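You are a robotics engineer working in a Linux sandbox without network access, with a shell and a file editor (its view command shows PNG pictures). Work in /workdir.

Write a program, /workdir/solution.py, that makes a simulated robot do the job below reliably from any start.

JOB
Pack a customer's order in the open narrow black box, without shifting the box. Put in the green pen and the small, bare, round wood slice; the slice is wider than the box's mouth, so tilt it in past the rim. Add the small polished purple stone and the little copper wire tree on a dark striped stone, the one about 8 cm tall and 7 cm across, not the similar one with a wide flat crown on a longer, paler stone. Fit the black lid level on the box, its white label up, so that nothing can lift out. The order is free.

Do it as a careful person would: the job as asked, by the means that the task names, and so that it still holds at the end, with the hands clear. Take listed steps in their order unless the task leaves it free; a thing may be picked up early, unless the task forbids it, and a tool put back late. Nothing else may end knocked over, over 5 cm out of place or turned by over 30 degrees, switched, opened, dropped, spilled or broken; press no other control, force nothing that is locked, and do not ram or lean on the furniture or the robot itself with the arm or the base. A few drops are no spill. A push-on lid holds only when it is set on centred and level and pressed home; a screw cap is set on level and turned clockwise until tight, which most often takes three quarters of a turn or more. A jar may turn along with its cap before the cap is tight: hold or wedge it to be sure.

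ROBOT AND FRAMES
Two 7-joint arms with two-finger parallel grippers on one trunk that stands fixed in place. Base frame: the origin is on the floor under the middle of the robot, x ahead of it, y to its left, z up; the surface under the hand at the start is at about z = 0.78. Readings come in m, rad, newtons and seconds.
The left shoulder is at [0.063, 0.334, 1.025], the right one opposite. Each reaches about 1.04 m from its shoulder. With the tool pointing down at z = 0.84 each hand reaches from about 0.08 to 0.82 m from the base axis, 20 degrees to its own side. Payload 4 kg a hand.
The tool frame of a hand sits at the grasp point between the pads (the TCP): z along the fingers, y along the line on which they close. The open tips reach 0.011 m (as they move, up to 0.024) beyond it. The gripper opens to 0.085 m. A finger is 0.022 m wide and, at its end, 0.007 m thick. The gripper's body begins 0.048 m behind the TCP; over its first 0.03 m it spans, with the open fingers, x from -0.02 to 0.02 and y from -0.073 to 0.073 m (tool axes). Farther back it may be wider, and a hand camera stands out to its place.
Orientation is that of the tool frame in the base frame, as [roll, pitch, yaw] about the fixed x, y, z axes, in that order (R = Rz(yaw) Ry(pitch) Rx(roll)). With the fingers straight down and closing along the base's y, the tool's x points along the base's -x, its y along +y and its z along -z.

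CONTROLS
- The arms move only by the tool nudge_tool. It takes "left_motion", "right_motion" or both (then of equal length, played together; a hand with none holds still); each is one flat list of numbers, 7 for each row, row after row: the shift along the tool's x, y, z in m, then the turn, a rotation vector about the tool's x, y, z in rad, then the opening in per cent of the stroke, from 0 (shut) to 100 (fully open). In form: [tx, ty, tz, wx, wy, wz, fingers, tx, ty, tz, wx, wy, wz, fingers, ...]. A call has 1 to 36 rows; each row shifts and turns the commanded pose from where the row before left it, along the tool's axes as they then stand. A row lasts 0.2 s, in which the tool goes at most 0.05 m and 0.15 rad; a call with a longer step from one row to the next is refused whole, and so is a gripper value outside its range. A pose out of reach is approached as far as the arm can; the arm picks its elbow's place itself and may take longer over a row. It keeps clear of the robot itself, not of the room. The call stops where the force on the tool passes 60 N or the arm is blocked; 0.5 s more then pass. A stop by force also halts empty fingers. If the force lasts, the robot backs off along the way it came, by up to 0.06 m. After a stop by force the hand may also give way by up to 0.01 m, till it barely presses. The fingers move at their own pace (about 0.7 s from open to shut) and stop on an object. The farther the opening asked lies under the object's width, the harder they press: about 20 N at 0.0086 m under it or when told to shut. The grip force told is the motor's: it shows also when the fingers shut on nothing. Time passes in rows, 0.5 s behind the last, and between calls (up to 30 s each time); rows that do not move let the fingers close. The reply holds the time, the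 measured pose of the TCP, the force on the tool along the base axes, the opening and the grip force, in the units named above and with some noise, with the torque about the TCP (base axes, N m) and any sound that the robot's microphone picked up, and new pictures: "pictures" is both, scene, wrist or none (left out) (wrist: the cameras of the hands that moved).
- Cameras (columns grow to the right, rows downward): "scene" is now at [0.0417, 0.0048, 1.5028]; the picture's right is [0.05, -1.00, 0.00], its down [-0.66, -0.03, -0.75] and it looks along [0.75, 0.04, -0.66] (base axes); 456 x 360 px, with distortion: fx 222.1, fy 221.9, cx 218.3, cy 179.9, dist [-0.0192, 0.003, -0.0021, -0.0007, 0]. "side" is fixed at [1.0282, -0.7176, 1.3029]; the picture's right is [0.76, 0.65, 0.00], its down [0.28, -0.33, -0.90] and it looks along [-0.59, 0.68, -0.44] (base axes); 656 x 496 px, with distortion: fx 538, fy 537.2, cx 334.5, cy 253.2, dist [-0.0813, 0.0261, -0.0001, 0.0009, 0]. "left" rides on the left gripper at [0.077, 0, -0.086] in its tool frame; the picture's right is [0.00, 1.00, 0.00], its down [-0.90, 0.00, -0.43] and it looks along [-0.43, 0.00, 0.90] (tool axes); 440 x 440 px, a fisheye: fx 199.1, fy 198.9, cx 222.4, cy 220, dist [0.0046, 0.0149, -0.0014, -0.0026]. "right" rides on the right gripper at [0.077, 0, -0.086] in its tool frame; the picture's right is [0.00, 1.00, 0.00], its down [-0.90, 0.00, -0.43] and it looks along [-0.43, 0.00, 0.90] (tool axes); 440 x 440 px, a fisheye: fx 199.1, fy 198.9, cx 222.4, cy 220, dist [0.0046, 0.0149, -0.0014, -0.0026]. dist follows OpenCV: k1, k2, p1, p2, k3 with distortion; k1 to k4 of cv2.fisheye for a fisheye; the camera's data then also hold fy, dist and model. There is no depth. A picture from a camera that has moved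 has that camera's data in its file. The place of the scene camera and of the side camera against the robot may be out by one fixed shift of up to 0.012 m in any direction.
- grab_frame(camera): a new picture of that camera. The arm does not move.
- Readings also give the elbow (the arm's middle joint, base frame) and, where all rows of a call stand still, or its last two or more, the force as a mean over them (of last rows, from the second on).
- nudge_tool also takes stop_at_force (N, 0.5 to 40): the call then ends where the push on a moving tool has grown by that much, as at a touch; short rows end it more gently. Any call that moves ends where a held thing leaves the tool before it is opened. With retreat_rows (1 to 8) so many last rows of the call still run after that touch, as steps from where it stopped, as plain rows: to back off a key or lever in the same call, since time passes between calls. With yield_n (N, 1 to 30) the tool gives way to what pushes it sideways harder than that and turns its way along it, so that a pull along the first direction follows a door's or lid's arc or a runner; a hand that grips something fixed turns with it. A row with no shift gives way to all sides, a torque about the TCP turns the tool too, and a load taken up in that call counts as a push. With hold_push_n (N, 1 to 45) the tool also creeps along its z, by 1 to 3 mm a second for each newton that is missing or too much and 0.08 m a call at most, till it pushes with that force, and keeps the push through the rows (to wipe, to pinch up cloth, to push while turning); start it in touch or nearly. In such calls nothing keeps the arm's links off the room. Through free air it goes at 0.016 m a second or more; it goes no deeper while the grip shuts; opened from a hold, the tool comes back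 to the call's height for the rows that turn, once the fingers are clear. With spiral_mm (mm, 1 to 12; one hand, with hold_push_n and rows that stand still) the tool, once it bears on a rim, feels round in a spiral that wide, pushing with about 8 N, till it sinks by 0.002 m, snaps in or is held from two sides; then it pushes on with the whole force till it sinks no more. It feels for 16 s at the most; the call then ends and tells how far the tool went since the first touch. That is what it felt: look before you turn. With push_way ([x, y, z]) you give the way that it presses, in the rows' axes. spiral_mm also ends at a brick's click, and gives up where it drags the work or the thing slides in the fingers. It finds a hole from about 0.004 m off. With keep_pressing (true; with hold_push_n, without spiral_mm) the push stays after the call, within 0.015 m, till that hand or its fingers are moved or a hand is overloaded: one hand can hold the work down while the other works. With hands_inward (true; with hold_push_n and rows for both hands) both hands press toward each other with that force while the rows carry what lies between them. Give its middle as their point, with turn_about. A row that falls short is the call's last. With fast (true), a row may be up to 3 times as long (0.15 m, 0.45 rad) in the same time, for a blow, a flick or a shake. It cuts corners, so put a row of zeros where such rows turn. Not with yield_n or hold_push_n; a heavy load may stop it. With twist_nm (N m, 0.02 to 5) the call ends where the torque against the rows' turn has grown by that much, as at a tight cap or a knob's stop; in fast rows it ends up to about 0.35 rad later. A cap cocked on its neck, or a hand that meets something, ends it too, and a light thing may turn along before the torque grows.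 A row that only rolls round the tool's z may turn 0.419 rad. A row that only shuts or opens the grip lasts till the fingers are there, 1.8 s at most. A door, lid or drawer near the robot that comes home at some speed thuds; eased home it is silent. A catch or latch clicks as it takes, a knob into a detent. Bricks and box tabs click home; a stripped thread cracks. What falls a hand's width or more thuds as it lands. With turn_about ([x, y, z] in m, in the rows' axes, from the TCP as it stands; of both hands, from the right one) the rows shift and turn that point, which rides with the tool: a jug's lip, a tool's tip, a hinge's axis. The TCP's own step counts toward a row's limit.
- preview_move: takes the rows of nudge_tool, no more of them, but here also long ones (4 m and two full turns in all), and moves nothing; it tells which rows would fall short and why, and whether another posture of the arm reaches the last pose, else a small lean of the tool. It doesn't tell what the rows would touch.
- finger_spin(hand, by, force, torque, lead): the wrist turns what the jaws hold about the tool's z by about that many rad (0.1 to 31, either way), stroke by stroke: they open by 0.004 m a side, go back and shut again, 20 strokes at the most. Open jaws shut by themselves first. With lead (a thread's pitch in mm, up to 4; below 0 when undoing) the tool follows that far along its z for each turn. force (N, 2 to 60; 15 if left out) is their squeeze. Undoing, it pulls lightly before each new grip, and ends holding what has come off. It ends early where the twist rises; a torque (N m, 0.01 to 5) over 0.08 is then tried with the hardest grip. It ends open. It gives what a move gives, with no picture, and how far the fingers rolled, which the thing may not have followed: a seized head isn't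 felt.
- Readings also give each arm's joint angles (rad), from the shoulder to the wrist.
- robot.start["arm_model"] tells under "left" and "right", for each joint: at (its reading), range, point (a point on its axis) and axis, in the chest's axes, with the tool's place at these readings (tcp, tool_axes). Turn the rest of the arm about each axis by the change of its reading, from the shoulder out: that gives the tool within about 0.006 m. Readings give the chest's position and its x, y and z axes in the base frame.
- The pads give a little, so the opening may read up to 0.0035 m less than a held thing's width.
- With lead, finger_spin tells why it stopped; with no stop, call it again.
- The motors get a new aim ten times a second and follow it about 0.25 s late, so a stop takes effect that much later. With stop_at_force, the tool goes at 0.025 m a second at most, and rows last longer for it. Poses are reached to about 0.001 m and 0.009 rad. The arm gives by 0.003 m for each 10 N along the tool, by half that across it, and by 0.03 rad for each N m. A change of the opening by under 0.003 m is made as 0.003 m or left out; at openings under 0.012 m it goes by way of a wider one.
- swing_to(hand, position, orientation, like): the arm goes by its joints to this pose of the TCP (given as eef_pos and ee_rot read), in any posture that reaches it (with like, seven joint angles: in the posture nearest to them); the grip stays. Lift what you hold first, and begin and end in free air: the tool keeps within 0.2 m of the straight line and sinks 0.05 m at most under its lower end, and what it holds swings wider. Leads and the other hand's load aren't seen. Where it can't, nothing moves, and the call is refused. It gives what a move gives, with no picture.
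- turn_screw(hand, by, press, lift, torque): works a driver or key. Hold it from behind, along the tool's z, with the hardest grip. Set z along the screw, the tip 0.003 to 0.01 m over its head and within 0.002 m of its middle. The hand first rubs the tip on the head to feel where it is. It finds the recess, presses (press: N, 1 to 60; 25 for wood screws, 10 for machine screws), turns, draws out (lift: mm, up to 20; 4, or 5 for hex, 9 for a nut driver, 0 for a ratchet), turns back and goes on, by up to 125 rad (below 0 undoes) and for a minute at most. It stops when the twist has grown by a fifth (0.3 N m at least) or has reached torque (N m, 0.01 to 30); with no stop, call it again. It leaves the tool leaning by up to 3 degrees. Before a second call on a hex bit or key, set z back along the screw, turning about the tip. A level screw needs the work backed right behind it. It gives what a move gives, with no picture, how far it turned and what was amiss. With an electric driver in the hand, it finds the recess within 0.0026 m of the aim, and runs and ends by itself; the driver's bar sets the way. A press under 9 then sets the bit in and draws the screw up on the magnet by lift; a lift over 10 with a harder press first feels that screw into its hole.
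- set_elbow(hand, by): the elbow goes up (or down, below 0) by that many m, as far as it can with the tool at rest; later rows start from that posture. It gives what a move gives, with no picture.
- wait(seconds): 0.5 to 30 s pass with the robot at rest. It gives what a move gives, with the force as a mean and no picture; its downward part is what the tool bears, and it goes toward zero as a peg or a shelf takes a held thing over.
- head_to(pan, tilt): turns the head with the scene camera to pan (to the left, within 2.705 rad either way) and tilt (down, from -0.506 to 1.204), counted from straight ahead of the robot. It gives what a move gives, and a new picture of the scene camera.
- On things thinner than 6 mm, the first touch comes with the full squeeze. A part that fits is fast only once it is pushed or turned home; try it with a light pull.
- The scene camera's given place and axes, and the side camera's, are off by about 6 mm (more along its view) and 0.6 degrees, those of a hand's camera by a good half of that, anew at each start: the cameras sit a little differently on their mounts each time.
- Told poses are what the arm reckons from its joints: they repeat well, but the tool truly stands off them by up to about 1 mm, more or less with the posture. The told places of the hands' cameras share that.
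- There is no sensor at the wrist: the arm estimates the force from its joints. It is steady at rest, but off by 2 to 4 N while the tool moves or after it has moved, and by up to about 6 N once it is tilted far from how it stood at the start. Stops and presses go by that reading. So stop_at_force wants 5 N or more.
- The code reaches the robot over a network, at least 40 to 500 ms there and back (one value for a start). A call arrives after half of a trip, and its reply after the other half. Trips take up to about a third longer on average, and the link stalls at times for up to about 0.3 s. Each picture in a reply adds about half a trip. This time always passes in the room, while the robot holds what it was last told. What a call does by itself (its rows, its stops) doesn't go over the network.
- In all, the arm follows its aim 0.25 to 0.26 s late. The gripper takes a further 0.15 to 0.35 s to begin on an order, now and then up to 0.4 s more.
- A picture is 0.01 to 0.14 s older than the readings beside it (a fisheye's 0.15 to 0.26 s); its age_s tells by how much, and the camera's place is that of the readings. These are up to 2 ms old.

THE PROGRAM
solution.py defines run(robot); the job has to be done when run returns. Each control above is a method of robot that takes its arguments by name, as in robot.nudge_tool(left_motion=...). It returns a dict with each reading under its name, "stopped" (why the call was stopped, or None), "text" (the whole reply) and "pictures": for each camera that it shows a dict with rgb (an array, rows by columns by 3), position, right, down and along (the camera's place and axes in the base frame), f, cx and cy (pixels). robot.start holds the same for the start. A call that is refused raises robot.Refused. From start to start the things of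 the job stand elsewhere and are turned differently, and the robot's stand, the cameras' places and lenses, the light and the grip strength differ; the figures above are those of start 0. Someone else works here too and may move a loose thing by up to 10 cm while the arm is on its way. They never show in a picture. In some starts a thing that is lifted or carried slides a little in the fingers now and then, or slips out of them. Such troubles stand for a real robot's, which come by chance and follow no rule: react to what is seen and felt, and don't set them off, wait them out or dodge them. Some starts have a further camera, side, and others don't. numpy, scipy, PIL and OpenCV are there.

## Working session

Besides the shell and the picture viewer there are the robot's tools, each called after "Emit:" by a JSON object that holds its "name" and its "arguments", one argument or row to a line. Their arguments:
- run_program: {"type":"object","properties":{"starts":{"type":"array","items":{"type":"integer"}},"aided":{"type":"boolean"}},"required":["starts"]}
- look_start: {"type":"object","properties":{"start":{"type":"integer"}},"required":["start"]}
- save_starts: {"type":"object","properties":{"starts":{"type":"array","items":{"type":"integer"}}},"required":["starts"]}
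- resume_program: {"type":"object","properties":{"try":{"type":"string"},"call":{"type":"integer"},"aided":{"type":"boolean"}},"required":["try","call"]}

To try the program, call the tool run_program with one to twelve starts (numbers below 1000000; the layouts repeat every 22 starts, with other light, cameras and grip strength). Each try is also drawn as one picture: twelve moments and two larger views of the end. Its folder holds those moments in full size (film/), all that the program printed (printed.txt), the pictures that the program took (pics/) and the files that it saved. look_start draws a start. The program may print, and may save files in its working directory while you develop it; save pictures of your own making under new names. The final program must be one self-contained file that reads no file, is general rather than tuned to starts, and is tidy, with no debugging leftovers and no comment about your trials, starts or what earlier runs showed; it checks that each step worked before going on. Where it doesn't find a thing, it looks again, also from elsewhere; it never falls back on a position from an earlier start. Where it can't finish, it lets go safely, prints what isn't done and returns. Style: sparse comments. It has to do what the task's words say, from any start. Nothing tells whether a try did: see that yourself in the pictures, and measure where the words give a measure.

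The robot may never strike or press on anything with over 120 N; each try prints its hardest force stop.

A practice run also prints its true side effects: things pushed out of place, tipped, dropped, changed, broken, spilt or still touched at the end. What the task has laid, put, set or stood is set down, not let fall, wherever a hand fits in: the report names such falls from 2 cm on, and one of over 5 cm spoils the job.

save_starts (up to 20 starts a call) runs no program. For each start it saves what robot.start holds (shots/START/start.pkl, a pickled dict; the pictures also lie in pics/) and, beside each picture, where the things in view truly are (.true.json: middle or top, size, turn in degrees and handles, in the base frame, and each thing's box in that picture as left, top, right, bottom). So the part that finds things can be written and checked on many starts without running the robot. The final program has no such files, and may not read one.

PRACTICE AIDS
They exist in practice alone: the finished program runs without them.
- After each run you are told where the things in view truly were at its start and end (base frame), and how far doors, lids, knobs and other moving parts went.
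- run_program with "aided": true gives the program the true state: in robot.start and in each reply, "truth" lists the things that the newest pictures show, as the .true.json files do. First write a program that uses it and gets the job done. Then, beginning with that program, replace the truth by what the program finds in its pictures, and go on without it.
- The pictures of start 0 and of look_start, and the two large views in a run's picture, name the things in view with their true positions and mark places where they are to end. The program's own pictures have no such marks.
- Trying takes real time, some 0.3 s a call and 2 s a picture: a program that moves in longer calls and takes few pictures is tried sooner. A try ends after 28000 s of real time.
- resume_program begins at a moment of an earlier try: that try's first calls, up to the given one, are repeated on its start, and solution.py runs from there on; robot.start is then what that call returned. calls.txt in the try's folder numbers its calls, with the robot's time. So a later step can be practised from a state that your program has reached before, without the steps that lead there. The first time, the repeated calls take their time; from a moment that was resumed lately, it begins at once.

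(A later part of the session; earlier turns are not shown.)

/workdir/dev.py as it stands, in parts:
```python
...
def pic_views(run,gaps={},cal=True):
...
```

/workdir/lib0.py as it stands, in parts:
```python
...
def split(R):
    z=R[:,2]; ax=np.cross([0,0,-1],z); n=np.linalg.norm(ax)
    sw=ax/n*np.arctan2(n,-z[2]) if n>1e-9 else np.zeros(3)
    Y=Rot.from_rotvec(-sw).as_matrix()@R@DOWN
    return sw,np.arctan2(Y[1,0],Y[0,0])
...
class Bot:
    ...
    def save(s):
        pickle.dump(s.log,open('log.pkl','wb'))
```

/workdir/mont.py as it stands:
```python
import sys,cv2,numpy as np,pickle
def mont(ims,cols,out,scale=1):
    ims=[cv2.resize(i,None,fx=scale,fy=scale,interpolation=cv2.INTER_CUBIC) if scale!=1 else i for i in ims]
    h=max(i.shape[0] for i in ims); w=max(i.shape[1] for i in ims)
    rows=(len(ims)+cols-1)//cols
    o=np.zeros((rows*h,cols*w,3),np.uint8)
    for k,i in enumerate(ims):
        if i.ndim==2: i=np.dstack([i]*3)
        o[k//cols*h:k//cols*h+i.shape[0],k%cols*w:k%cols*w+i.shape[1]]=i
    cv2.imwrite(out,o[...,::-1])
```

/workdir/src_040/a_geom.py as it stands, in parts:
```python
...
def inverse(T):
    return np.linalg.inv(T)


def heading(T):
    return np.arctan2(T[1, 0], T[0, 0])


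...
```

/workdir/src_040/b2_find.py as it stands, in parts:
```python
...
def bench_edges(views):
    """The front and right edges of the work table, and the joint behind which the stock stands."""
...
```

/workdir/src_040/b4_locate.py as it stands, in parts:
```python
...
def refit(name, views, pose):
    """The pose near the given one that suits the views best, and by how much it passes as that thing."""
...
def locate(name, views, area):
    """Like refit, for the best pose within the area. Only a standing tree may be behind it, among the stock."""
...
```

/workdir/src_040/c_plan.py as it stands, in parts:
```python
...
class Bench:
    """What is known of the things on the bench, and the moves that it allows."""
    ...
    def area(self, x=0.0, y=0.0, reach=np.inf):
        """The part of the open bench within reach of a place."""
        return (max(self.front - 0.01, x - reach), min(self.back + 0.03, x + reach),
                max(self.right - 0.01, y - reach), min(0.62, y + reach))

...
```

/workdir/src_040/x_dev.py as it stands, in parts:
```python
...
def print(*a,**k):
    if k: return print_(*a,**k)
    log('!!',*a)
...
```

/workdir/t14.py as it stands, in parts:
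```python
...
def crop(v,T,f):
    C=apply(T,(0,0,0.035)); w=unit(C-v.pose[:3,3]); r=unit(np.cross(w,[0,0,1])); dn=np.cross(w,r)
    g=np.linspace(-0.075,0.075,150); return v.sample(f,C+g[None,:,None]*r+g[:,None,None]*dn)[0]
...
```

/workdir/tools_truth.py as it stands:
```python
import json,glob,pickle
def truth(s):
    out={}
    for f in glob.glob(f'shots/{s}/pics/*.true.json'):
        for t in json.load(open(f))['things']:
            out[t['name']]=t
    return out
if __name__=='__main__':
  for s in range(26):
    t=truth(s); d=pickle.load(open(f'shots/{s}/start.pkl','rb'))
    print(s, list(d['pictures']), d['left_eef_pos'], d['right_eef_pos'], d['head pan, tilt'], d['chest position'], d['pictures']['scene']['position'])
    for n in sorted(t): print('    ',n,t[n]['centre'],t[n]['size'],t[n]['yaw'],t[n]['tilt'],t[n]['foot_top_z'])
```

Emit:
{"name": "run_program", "arguments": {
  "starts": [210,211,212,213,214,215]
}}

```text
start 210: the program ran to its end; ended at 326 s after 128 calls; force stops 0; side effects: none; picture: runs/041_start210/film.png
truly, at the start (base frame, m): pen middle [0.434, -0.168, 0.785], turned 17.0 degrees; black packing box middle [0.438, 0.058, 0.828], turned -133.0 degrees; small wood slice middle [0.588, -0.223, 0.787], turned 43.0 degrees; little copper tree middle [0.59, 0.043, 0.82], turned -60.0 degrees; tumbled amethyst middle [0.446, -0.283, 0.787], turned -150.0 degrees; black packing box lid middle [0.592, 0.438, 0.794], turned 90.0 degrees; trailing bead plant middle [0.753, 0.253, 0.837], turned -90.0 degrees
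truly, at the end (base frame, m): pen middle [0.438, 0.051, 0.79], turned -54.0 degrees; black packing box middle [0.437, 0.058, 0.828], turned -134.0 degrees; small wood slice middle [0.415, 0.078, 0.81], turned -157.0 degrees; little copper tree middle [0.468, 0.033, 0.831], turned 116.0 degrees; tumbled amethyst middle [0.386, 0.104, 0.794], turned -114.0 degrees; black packing box lid middle [0.437, 0.057, 0.866], turned 46.0 degrees
The order is packed and the lid is on.

start 211: the program ran to its end; ended at 366 s after 132 calls; force stops 0; side effects: none; picture: runs/041_start211/film.png
truly, at the start (base frame, m): pen middle [0.427, -0.39, 0.785], turned -83.0 degrees; black packing box middle [0.586, -0.017, 0.828], turned 79.0 degrees; small wood slice middle [0.442, -0.237, 0.787], turned -23.0 degrees; little copper tree middle [0.617, 0.182, 0.82], turned 29.0 degrees; tumbled amethyst middle [0.62, -0.319, 0.787], turned 75.0 degrees; black packing box lid middle [0.416, 0.251, 0.794], turned 176.0 degrees
truly, at the end (base frame, m): pen middle [0.589, -0.029, 0.788], turned -20.0 degrees; black packing box middle [0.589, -0.015, 0.828], turned 79.0 degrees; small wood slice middle [0.618, -0.022, 0.811], turned -174.0 degrees; little copper tree middle [0.556, -0.003, 0.832], turned -24.0 degrees; tumbled amethyst middle [0.64, -0.023, 0.791], turned -103.0 degrees; black packing box lid middle [0.589, -0.015, 0.866], turned 79.0 degrees
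The order is packed and the lid is on.

start 212: the program ran to its end; ended at 457 s after 186 calls; force stops 0; side effects: none; picture: runs/041_start212/film.png
truly, at the start (base frame, m): pen middle [0.543, -0.02, 0.785], turned -166.0 degrees; black packing box middle [0.567, 0.085, 0.828], turned 116.0 degrees; small wood slice middle [0.505, -0.182, 0.787], turned 6.0 degrees; little copper tree middle [0.811, 0.046, 0.82], turned -90.0 degrees; tumbled amethyst middle [0.628, -0.407, 0.787], turned 22.0 degrees; black packing box lid middle [0.493, 0.355, 0.794], turned 6.0 degrees
truly, at the end (base frame, m): pen middle [0.552, 0.087, 0.789], turned 43.0 degrees; black packing box middle [0.566, 0.081, 0.828], turned 117.0 degrees; small wood slice middle [0.59, 0.096, 0.811], turned 69.0 degrees; little copper tree middle [0.533, 0.06, 0.833], turned 4.0 degrees; tumbled amethyst middle [0.612, 0.111, 0.791], turned -81.0 degrees; black packing box lid middle [0.566, 0.082, 0.866], turned 117.0 degrees
stone: stopped in row 12 (right hand): the held thing left the tool; the commanded pose is now the measured one
The order is packed and the lid is on.

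start 213: the program ran to its end; ended at 416 s after 168 calls; force stops 0; side effects: none; picture: runs/041_start213/film.png
truly, at the start (base frame, m): pen middle [0.5, -0.012, 0.785], turned -167.0 degrees; black packing box middle [0.438, 0.138, 0.828], turned -169.0 degrees; small wood slice middle [0.579, -0.341, 0.787], turned -123.0 degrees; little copper tree middle [0.571, 0.213, 0.82], turned -163.0 degrees; tumbled amethyst middle [0.364, -0.263, 0.787], turned -105.0 degrees; black packing box lid middle [0.421, 0.415, 0.794], turned 73.0 degrees; trailing bead plant middle [0.703, 0.303, 0.837], turned -90.0 degrees; flat copper tree middle [0.708, 0.189, 0.821], turned -90.0 degrees
truly, at the end (base frame, m): pen middle [0.429, 0.142, 0.788], turned -99.0 degrees; black packing box middle [0.435, 0.138, 0.828], turned -168.0 degrees; small wood slice middle [0.441, 0.109, 0.81], turned -103.0 degrees; little copper tree middle [0.422, 0.174, 0.832], turned -106.0 degrees; tumbled amethyst middle [0.437, 0.099, 0.795], turned -15.0 degrees; black packing box lid middle [0.436, 0.139, 0.866], turned 12.0 degrees; tree pendant in its resin mould middle [0.705, 0.655, 0.786], turned -90.0 degrees
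pen: the fingers missed the pen
The order is packed and the lid is on.

start 214: the program ran to its end; ended at 436 s after 197 calls; force stops 0; side effects: none; picture: runs/041_start214/film.png
truly, at the start (base frame, m): pen middle [0.535, -0.051, 0.785], turned -177.0 degrees; black packing box middle [0.501, 0.087, 0.828], turned 166.0 degrees; small wood slice middle [0.661, 0.067, 0.787], turned -100.0 degrees; little copper tree middle [0.811, 0.096, 0.82], turned -90.0 degrees; tumbled amethyst middle [0.675, -0.091, 0.787], turned 141.0 degrees; black packing box lid middle [0.532, 0.271, 0.794], turned 60.0 degrees
truly, at the end (base frame, m): pen middle [0.521, 0.073, 0.789], turned -111.0 degrees; black packing box middle [0.505, 0.085, 0.828], turned 165.0 degrees; small wood slice middle [0.508, 0.118, 0.819], turned -8.0 degrees; little copper tree middle [0.489, 0.05, 0.829], turned 55.0 degrees; tumbled amethyst middle [0.518, 0.143, 0.791], turned 162.0 degrees; black packing box lid middle [0.505, 0.084, 0.866], turned -15.0 degrees
pen: the fingers missed the pen
The order is packed and the lid is on.

start 215: the program ran to its end; ended at 476 s after 209 calls; force stops 0; side effects: none; picture: runs/041_start215/film.png
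truly, at the start (base frame, m): pen middle [0.452, -0.355, 0.785], turned -23.0 degrees; black packing box middle [0.47, 0.231, 0.828], turned 32.0 degrees; small wood slice middle [0.426, -0.047, 0.787], turned 21.0 degrees; little copper tree middle [0.632, 0.056, 0.82], turned -91.0 degrees; tumbled amethyst middle [0.653, -0.103, 0.787], turned 75.0 degrees; black packing box lid middle [0.514, 0.448, 0.794], turned 51.0 degrees; trailing bead plant middle [0.753, 0.253, 0.837], turned -90.0 degrees; garnet chip tree middle [0.762, -0.141, 0.821], turned -90.0 degrees; small bead plant middle [0.742, -0.035, 0.815], turned -90.0 degrees
truly, at the end (base frame, m): pen middle [0.463, 0.239, 0.788], turned 99.0 degrees; black packing box middle [0.47, 0.231, 0.828], turned 32.0 degrees; small wood slice middle [0.488, 0.204, 0.809], turned -20.0 degrees; little copper tree middle [0.443, 0.26, 0.831], turned -90.0 degrees; tumbled amethyst middle [0.489, 0.194, 0.792], turned -1.0 degrees; black packing box lid middle [0.471, 0.231, 0.866], turned 32.0 degrees
stone: stopped in row 5 (left hand): the held thing left the tool; the commanded pose is now the measured one
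stone: stopped in row 9 (left hand): the held thing left the tool; the commanded pose is now the measured one
The order is packed and the lid is on.
```

Emit:
{"name": "run_program", "arguments": {
  "starts": [216,217,218,219,220,221]
}}

```text
start 216: the program ran to its end; ended at 282 s after 125 calls; force stops 0; side effects: none; picture: runs/042_start216/film.png
truly, at the start (base frame, m): pen middle [0.469, -0.121, 0.785], turned -55.0 degrees; black packing box middle [0.494, 0.118, 0.828], turned -147.0 degrees; small wood slice middle [0.525, -0.25, 0.787], turned 157.0 degrees; little copper tree middle [0.581, -0.098, 0.82], turned -176.0 degrees; tumbled amethyst middle [0.445, -0.397, 0.787], turned 151.0 degrees; black packing box lid middle [0.435, 0.319, 0.794], turned 44.0 degrees; trailing bead plant middle [0.703, 0.253, 0.837], turned -90.0 degrees; flat copper tree middle [0.708, 0.139, 0.821], turned -90.0 degrees
truly, at the end (base frame, m): pen middle [0.472, 0.102, 0.788], turned -59.0 degrees; black packing box middle [0.492, 0.117, 0.828], turned -147.0 degrees; small wood slice middle [0.477, 0.14, 0.809], turned 108.0 degrees; little copper tree middle [0.515, 0.088, 0.826], turned 102.0 degrees; tumbled amethyst middle [0.46, 0.175, 0.791], turned -149.0 degrees; black packing box lid middle [0.492, 0.116, 0.866], turned 33.0 degrees; tree pendant in its resin mould middle [0.705, 0.605, 0.786], turned -90.0 degrees
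The order is packed and the lid is on.

start 217: the program ran to its end; ended at 418 s after 186 calls; force stops 0; side effects: none; picture: runs/042_start217/film.png
truly, at the start (base frame, m): pen middle [0.562, -0.242, 0.785], turned -178.0 degrees; black packing box middle [0.556, 0.089, 0.828], turned 69.0 degrees; small wood slice middle [0.542, -0.147, 0.787], turned -98.0 degrees; little copper tree middle [0.614, -0.048, 0.82], turned -129.0 degrees; tumbled amethyst middle [0.566, -0.301, 0.787], turned -66.0 degrees; black packing box lid middle [0.482, 0.297, 0.794], turned 91.0 degrees; flat copper tree middle [0.758, 0.139, 0.821], turned -90.0 degrees; trailing bead plant middle [0.753, 0.253, 0.837], turned -90.0 degrees; small bead plant middle [0.742, -0.035, 0.815], turned -90.0 degrees
truly, at the end (base frame, m): pen middle [0.554, 0.083, 0.788], turned 143.0 degrees; black packing box middle [0.557, 0.089, 0.828], turned 70.0 degrees; small wood slice middle [0.526, 0.1, 0.81], turned -44.0 degrees; little copper tree middle [0.606, 0.081, 0.827], turned 125.0 degrees; tumbled amethyst middle [0.496, 0.11, 0.791], turned 116.0 degrees; black packing box lid middle [0.557, 0.089, 0.866], turned 70.0 degrees
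tree: stopped in row 6 (right hand): the held thing left the tool; the commanded pose is now the measured one
The order is packed and the lid is on.

start 218: the program ran to its end; ended at 355 s after 143 calls; force stops 0; side effects: none; picture: runs/042_start218/film.png
truly, at the start (base frame, m): pen middle [0.429, -0.041, 0.785], turned 57.0 degrees; black packing box middle [0.617, 0.11, 0.828], turned -11.0 degrees; small wood slice middle [0.552, -0.319, 0.787], turned 164.0 degrees; little copper tree middle [0.761, 0.096, 0.82], turned -90.0 degrees; tumbled amethyst middle [0.397, -0.351, 0.787], turned 127.0 degrees; black packing box lid middle [0.636, 0.492, 0.794], turned 86.0 degrees
truly, at the end (base frame, m): pen middle [0.611, 0.104, 0.788], turned 63.0 degrees; black packing box middle [0.615, 0.108, 0.828], turned -11.0 degrees; small wood slice middle [0.621, 0.136, 0.81], turned 64.0 degrees; little copper tree middle [0.613, 0.067, 0.83], turned 51.0 degrees; tumbled amethyst middle [0.628, 0.166, 0.791], turned 34.0 degrees; black packing box lid middle [0.615, 0.108, 0.866], turned -11.0 degrees
The order is packed and the lid is on.

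start 219: the program ran to its end; ended at 300 s after 124 calls; force stops 0; side effects: none; picture: runs/042_start219/film.png
truly, at the start (base frame, m): pen middle [0.45, -0.247, 0.785], turned 18.0 degrees; black packing box middle [0.4, 0.026, 0.828], turned 109.0 degrees; small wood slice middle [0.434, -0.384, 0.787], turned 179.0 degrees; little copper tree middle [0.598, 0.038, 0.82], turned -97.0 degrees; tumbled amethyst middle [0.517, -0.126, 0.787], turned 40.0 degrees; black packing box lid middle [0.501, 0.438, 0.794], turned 49.0 degrees; trailing bead plant middle [0.703, 0.253, 0.837], turned -90.0 degrees; flat copper tree middle [0.708, 0.139, 0.821], turned -90.0 degrees; garnet chip tree middle [0.712, -0.141, 0.821], turned -90.0 degrees; amber chip tree middle [0.744, -0.219, 0.862], turned -90.0 degrees; bead lavender pot middle [0.707, -0.277, 0.833], turned -90.0 degrees; jade carving middle [0.72, -0.358, 0.854], turned -90.0 degrees; small bead plant middle [0.692, -0.036, 0.815], turned -90.0 degrees; white pitted pebble middle [0.718, -0.359, 0.822], turned -90.0 degrees; black chip tree middle [0.776, -0.087, 0.838], turned -90.0 degrees
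truly, at the end (base frame, m): pen middle [0.398, 0.043, 0.789], turned 12.0 degrees; black packing box middle [0.396, 0.028, 0.828], turned 108.0 degrees; small wood slice middle [0.367, 0.019, 0.809], turned -168.0 degrees; little copper tree middle [0.432, 0.034, 0.831], turned 179.0 degrees; tumbled amethyst middle [0.336, -0.002, 0.794], turned -42.0 degrees; black packing box lid middle [0.397, 0.027, 0.866], turned -72.0 degrees; tree pendant in its resin mould middle [0.705, 0.605, 0.786], turned -90.0 degrees
truly, parts that move: bead scale tare button slides from 0 (shut) to 2 (open) mm: -0 at the start, -0 to -0 on the way, -0 at the end
The order is packed and the lid is on.

start 220: the program ran to its end; ended at 372 s after 160 calls; force stops 0; side effects: none; picture: runs/042_start220/film.png
truly, at the start (base frame, m): pen middle [0.515, -0.192, 0.785], turned 157.0 degrees; black packing box middle [0.562, -0.025, 0.828], turned -9.0 degrees; small wood slice middle [0.666, -0.368, 0.787], turned -21.0 degrees; little copper tree middle [0.761, -0.004, 0.82], turned -90.0 degrees; tumbled amethyst middle [0.537, -0.356, 0.787], turned 48.0 degrees; black packing box lid middle [0.537, 0.321, 0.794], turned -24.0 degrees; trailing bead plant middle [0.753, 0.203, 0.837], turned -90.0 degrees; flat copper tree middle [0.758, 0.089, 0.821], turned -90.0 degrees
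truly, at the end (base frame, m): pen middle [0.544, -0.032, 0.789], turned 93.0 degrees; black packing box middle [0.563, -0.027, 0.828], turned -8.0 degrees; small wood slice middle [0.567, 0.004, 0.81], turned -107.0 degrees; little copper tree middle [0.563, -0.068, 0.831], turned 51.0 degrees; tumbled amethyst middle [0.567, 0.033, 0.791], turned -36.0 degrees; black packing box lid middle [0.563, -0.027, 0.866], turned -8.0 degrees
tree: the tree has moved
The order is packed and the lid is on.

start 221: the program ran to its end; ended at 563 s after 280 calls; force stops 0; side effects: none; picture: runs/042_start221/film.png
truly, at the start (base frame, m): pen middle [0.502, -0.057, 0.785], turned 137.0 degrees; black packing box middle [0.492, 0.283, 0.828], turned -18.0 degrees; small wood slice middle [0.63, -0.13, 0.787], turned 175.0 degrees; little copper tree middle [0.665, 0.058, 0.82], turned 1.0 degrees; tumbled amethyst middle [0.45, -0.321, 0.787], turned -99.0 degrees; black packing box lid middle [0.5, 0.111, 0.794], turned -78.0 degrees; garnet chip tree middle [0.762, -0.141, 0.821], turned -90.0 degrees; small bead plant middle [0.742, -0.036, 0.815], turned -90.0 degrees; amber chip tree middle [0.794, -0.219, 0.862], turned -90.0 degrees; bead lavender pot middle [0.757, -0.277, 0.833], turned -90.0 degrees
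truly, at the end (base frame, m): pen middle [0.482, 0.276, 0.789], turned 63.0 degrees; black packing box middle [0.491, 0.281, 0.828], turned -17.0 degrees; small wood slice middle [0.499, 0.31, 0.81], turned 139.0 degrees; little copper tree middle [0.484, 0.247, 0.834], turned 65.0 degrees; tumbled amethyst middle [0.493, 0.329, 0.794], turned -57.0 degrees; black packing box lid middle [0.492, 0.28, 0.866], turned -17.0 degrees
pen: the pen has moved
stone: stopped in row 5 (left hand): the held thing left the tool; the commanded pose is now the measured one
stone: stopped in row 9 (left hand): the held thing left the tool; the commanded pose is now the measured one
tree: stopped in row 4 (left hand): the held thing left the tool; the commanded pose is now the measured one
The order is packed and the lid is on.
```

```bash
cd /workdir && for d in runs/040_* runs/041_* runs/042_*; do cmp -s solution.py $d/solution.py || echo "differs: $d"; done; echo same-check done; head -5 runs/040_start204/calls.txt | cut -c1-220; ls runs/040_start204/pics | head -8; ls runs/040_start204/film; grep -n "def " dev.py; sed -n '/def pic_views/,/^def /p' dev.py; cat t47.py
```

```text
same-check done
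1 6.1 s nudge_tool
2 6.2 s grab_frame
3 6.2 s grab_frame
4 9.0 s nudge_tool
5 10.5 s set_elbow
000_left.json
000_left.png
000_right.json
000_right.png
000_scene.json
000_scene.png
000_side.json
000_side.png
00_0s.png
01_20s.png
02_42s.png
03_80s.png
04_104s.png
05_127s.png
06_151s.png
07_185s.png
08_227s.png
09_253s.png
10_299s.png
11_347s.png
8:def true_poses(s):
10:def survey(s,cal=True):
15:def err(T,U,period=2*np.pi):
18:def shots(run):
22:    def __missing__(d,k):
25:def show(ds,n=4,out='v/a.png',scale=1,draw=True):
33:def crops(ds,point,r=0.07,size=220,n=8,out='v/a.png',extra=None):
44:def _cam_in_tool():
46:def pic_views(run,gaps={},cal=True):
def pic_views(run,gaps={},cal=True):
    C=_cam_in_tool(); m={h:np.zeros(6) for h in SHOULDER}; V={}
    for f in sorted(glob.glob(f'runs/{run}/pics/*.json')):
        n,h=os.path.basename(f)[:-5].split('_'); n=int(n)
        if n==0 or h not in m: continue
        p=json.load(open(f)); p['rgb']=np.array(Image.open(f[:-4]+'png').convert('RGB'))
        v=View(p,None,gaps.get(n,STROKE),m[h]); v.tool=v.told@inverse(C); V[n]=v
    if cal: calibrate([V[k] for k in sorted(V)[:18]],m)
    return V
from dev import *
for p in sorted(glob.glob('runs/0[23][5-9]_start*/log.pkl')):
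    run=p.split('/')[1]
    if int(run[:3])<int(sys.argv[1]): continue
    last=None; o=[]; first=None
    for s in shots(run):
        t=s['truth'].get('box')
        if t:
            q=np.array([*np.array(t['centre'][:2])*1000,t['yaw']])
            if last is None: last=first=q
            d=q-last; d[2]=(d[2]+90)%180-90
            if np.linalg.norm(d)>2.2: o.append('%d %s/%s %s'%(s['call'],s['by'],s['load'],d.round(0).astype(int).tolist())); last=q
    if o: print(run,' | '.join(o))
```

View /workdir/runs/042_start221/film.png

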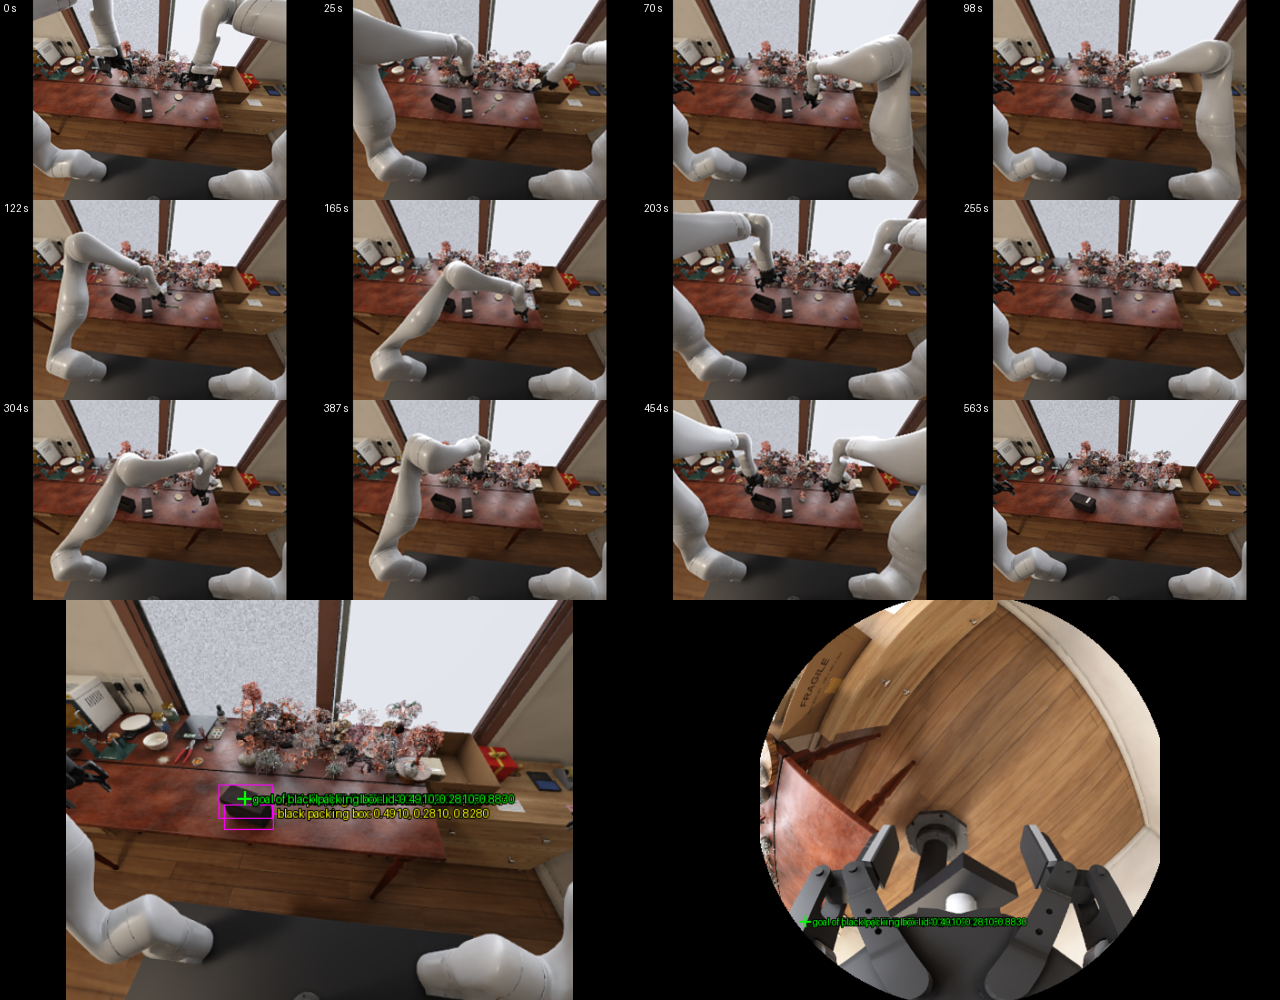

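```bash
cd /workdir && cat > t61.py <<'EOF'
from dev import *
for run,(x,y,yaw) in {'040_start204':(0.588,-0.049,-92),'040_start207':(0.425,0.083,22)}.items():
    V=pic_views(run)
    ks=sorted(V)
    home,m=locate('box',[V[k] for k in ks[:18]],Bench(*bench_edges([V[k] for k in ks[:18]])).area())
    print(run,'home',home[:2,3].round(4),round(np.degrees(heading(home)),1))
    times={int(l.split()[0]):l.split()[1] for l in open(f'runs/{run}/calls.txt')}
    cur=home
    for k in ks[18:]:
        v=V[k]
        if np.linalg.norm(v.told[:2,3]-home[:2,3])>0.16: continue
        p,mg=refit('box',[v],cur)
        d=inverse(home)@p
        print('  pic',k,'t',times.get(k),'margin %.2f'%mg,'shift mm',(d[:2,3]*1000).round(1),'turn %.1f'%np.degrees(heading(d)))
        if mg>0.1: cur=p
EOF
python3 t61.py
python3 - <<'EOF'
from PIL import Image, ImageDraw
import glob
fs=[]
for d in sorted(glob.glob('/workdir/runs/04[012]_start*'),key=lambda d:d[-3:]):
    f=sorted(glob.glob(d+'/pics/*_left.png')+glob.glob(d+'/pics/*_right.png'))[-1]
    fs.append((d[-3:],f))
S=250
im=Image.new('RGB',(S*6,S*4))
for i,(n,f) in enumerate(fs):
    t=Image.open(f).convert('RGB').crop((70,90,370,390)).resize((S,S))
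    ImageDraw.Draw(t).text((4,4),n,fill=(0,255,0))
    im.paste(t,(i%6*S,i//6*S))
im.save('/workdir/v/ends.png')
EOF
```

```text
040_start204 home [ 0.5872 -0.0497] -1.6
  pic 40 t 84.6 margin 0.32 shift mm [-0.1 -1.1] turn -0.0
  pic 42 t 90.4 margin 0.27 shift mm [ 0.1 -0.8] turn -0.1
  pic 48 t 105.7 margin 0.33 shift mm [ 0.5 -0.4] turn -0.0
  pic 52 t 118.9 margin 0.14 shift mm [-0.  -1.3] turn -0.3
  pic 59 t 134.9 margin 0.37 shift mm [ 1.9 -0.7] turn -0.1
  pic 75 t 178.0 margin 0.16 shift mm [0.6 0.6] turn -0.0
  pic 82 t 200.8 margin 0.29 shift mm [-1.6 -8.3] turn -3.8
  pic 97 t 238.8 margin 0.06 shift mm [-1.3 -8.6] turn -3.7
  pic 103 t 250.4 margin 0.31 shift mm [  0. -10.] turn -3.9
  pic 105 t 253.1 margin 0.31 shift mm [-0.3 -9.9] turn -3.9
  pic 109 t 261.5 margin 0.25 shift mm [-3.1 -9. ] turn -4.7
  pic 111 t 267.7 margin 0.34 shift mm [-2. -9.] turn -3.8
  pic 124 t 303.5 margin 0.33 shift mm [-1.5 -9.8] turn -4.0
  pic 135 t 327.4 margin 0.15 shift mm [-1.6 -9. ] turn -3.7
  pic 141 t 336.4 margin 0.31 shift mm [ -1.1 -10.9] turn -2.9
  pic 145 t 347.1 margin 0.38 shift mm [  0.5 -11.5] turn -2.8
  pic 159 t None margin -0.53 shift mm [ -9.3 -21.7] turn 20.5
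  pic 161 t None margin -0.55 shift mm [  0.5 -11.5] turn -2.8
  pic 165 t None margin -0.55 shift mm [ 0.7 -4.5] turn -2.2
040_start207 home [0.4247 0.0819] 111.8
  pic 52 t 123.7 margin 0.24 shift mm [-0.4 -0.2] turn -0.1
  pic 59 t 136.7 margin 0.24 shift mm [-0.5 -0.4] turn 0.3
  pic 81 t 167.5 margin 0.11 shift mm [0.8 2.8] turn 0.0
  pic 84 t 171.2 margin 0.24 shift mm [-0.3  0.5] turn -0.1
  pic 87 t 174.7 margin 0.31 shift mm [-0.8  0.2] turn 0.0
  pic 103 t 226.6 margin -1.00 shift mm [-0.8  0.2] turn 0.0
  pic 106 t 233.6 margin 0.30 shift mm [-1.   0.6] turn -0.2
  pic 123 t 282.6 margin 0.21 shift mm [-1.1  1.3] turn -0.1
  pic 129 t 294.7 margin 0.26 shift mm [-2.3  1.2] turn -0.3
  pic 147 t 340.4 margin 0.14 shift mm [-2.4 -1.2] turn -0.1
  pic 153 t 359.4 margin 0.23 shift mm [-2.4 -0.3] turn -0.1
  pic 155 t 361.3 margin 0.23 shift mm [-2.4 -0.5] turn -0.0
  pic 161 t 371.7 margin 0.27 shift mm [ 5.2 -2.8] turn 0.2
  pic 166 t 383.6 margin 0.26 shift mm [ 8.1 -3.4] turn 0.5
  pic 181 t 415.4 margin 0.17 shift mm [11.2 -5.6] turn 0.6
  pic 187 t 424.6 margin 0.26 shift mm [10.3 -3.8] turn 0.3
  pic 189 t 428.3 margin 0.26 shift mm [10.5 -3.8] turn 0.2
  pic 198 t None margin 0.20 shift mm [10.6 -4. ] turn 0.8
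  pic 210 t None margin -0.27 shift mm [ 2.7 -8.7] turn 1.2
  pic 212 t None margin -0.45 shift mm [10.1 -1.3] turn 2.9
  pic 216 t None margin -0.55 shift mm [ 0.3 -0.1] turn 1.8
```

View /workdir/v/ends.png

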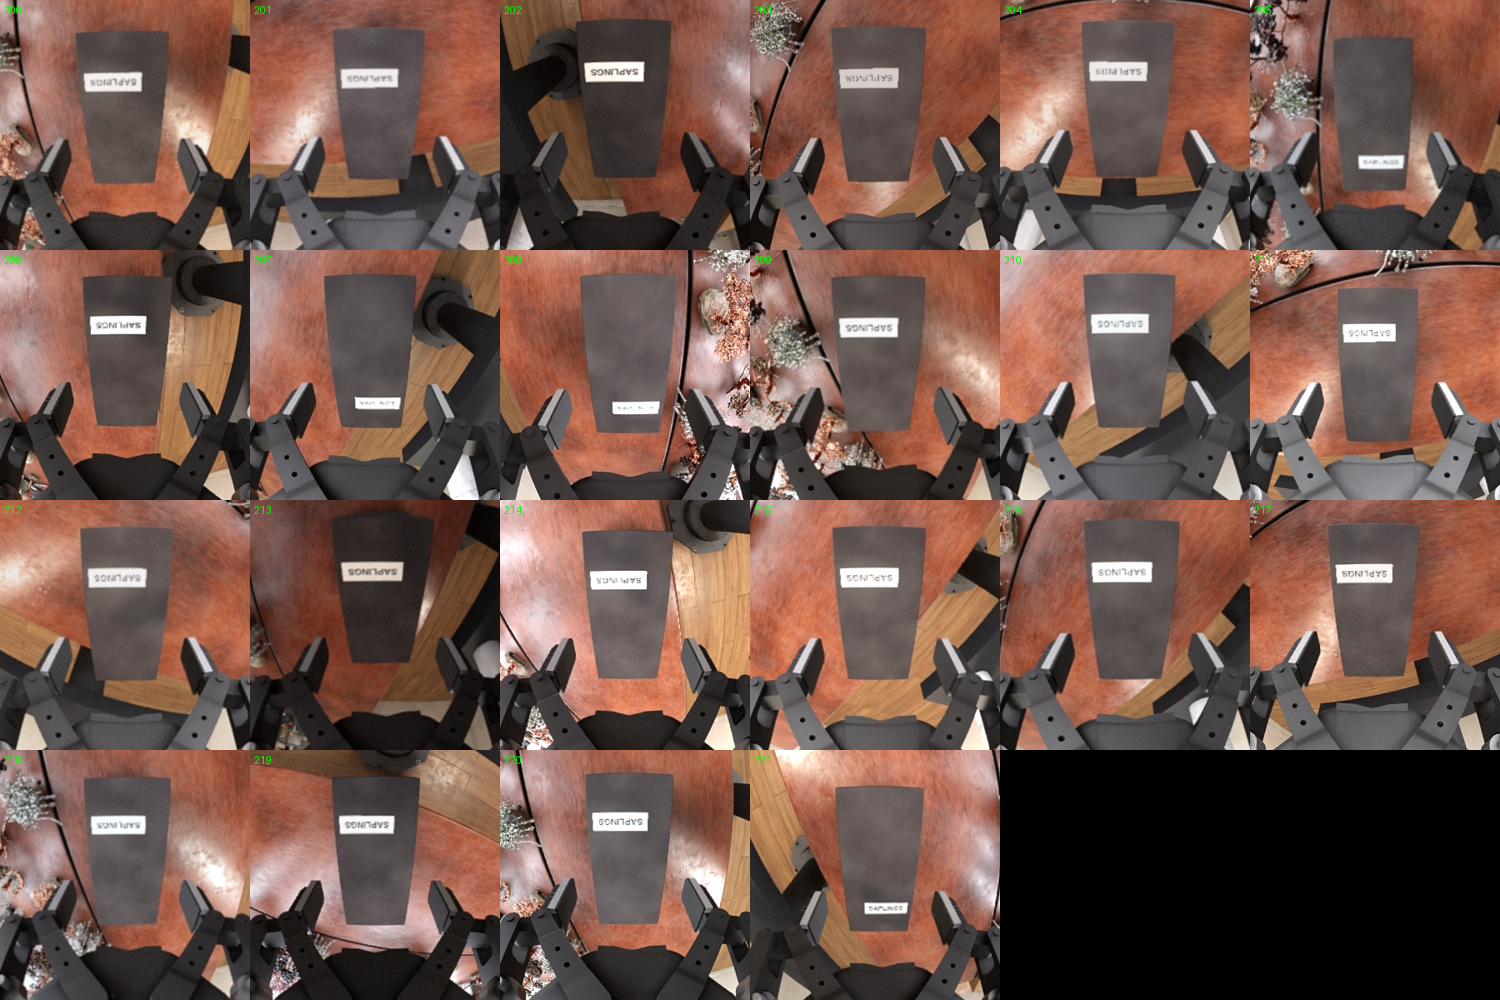

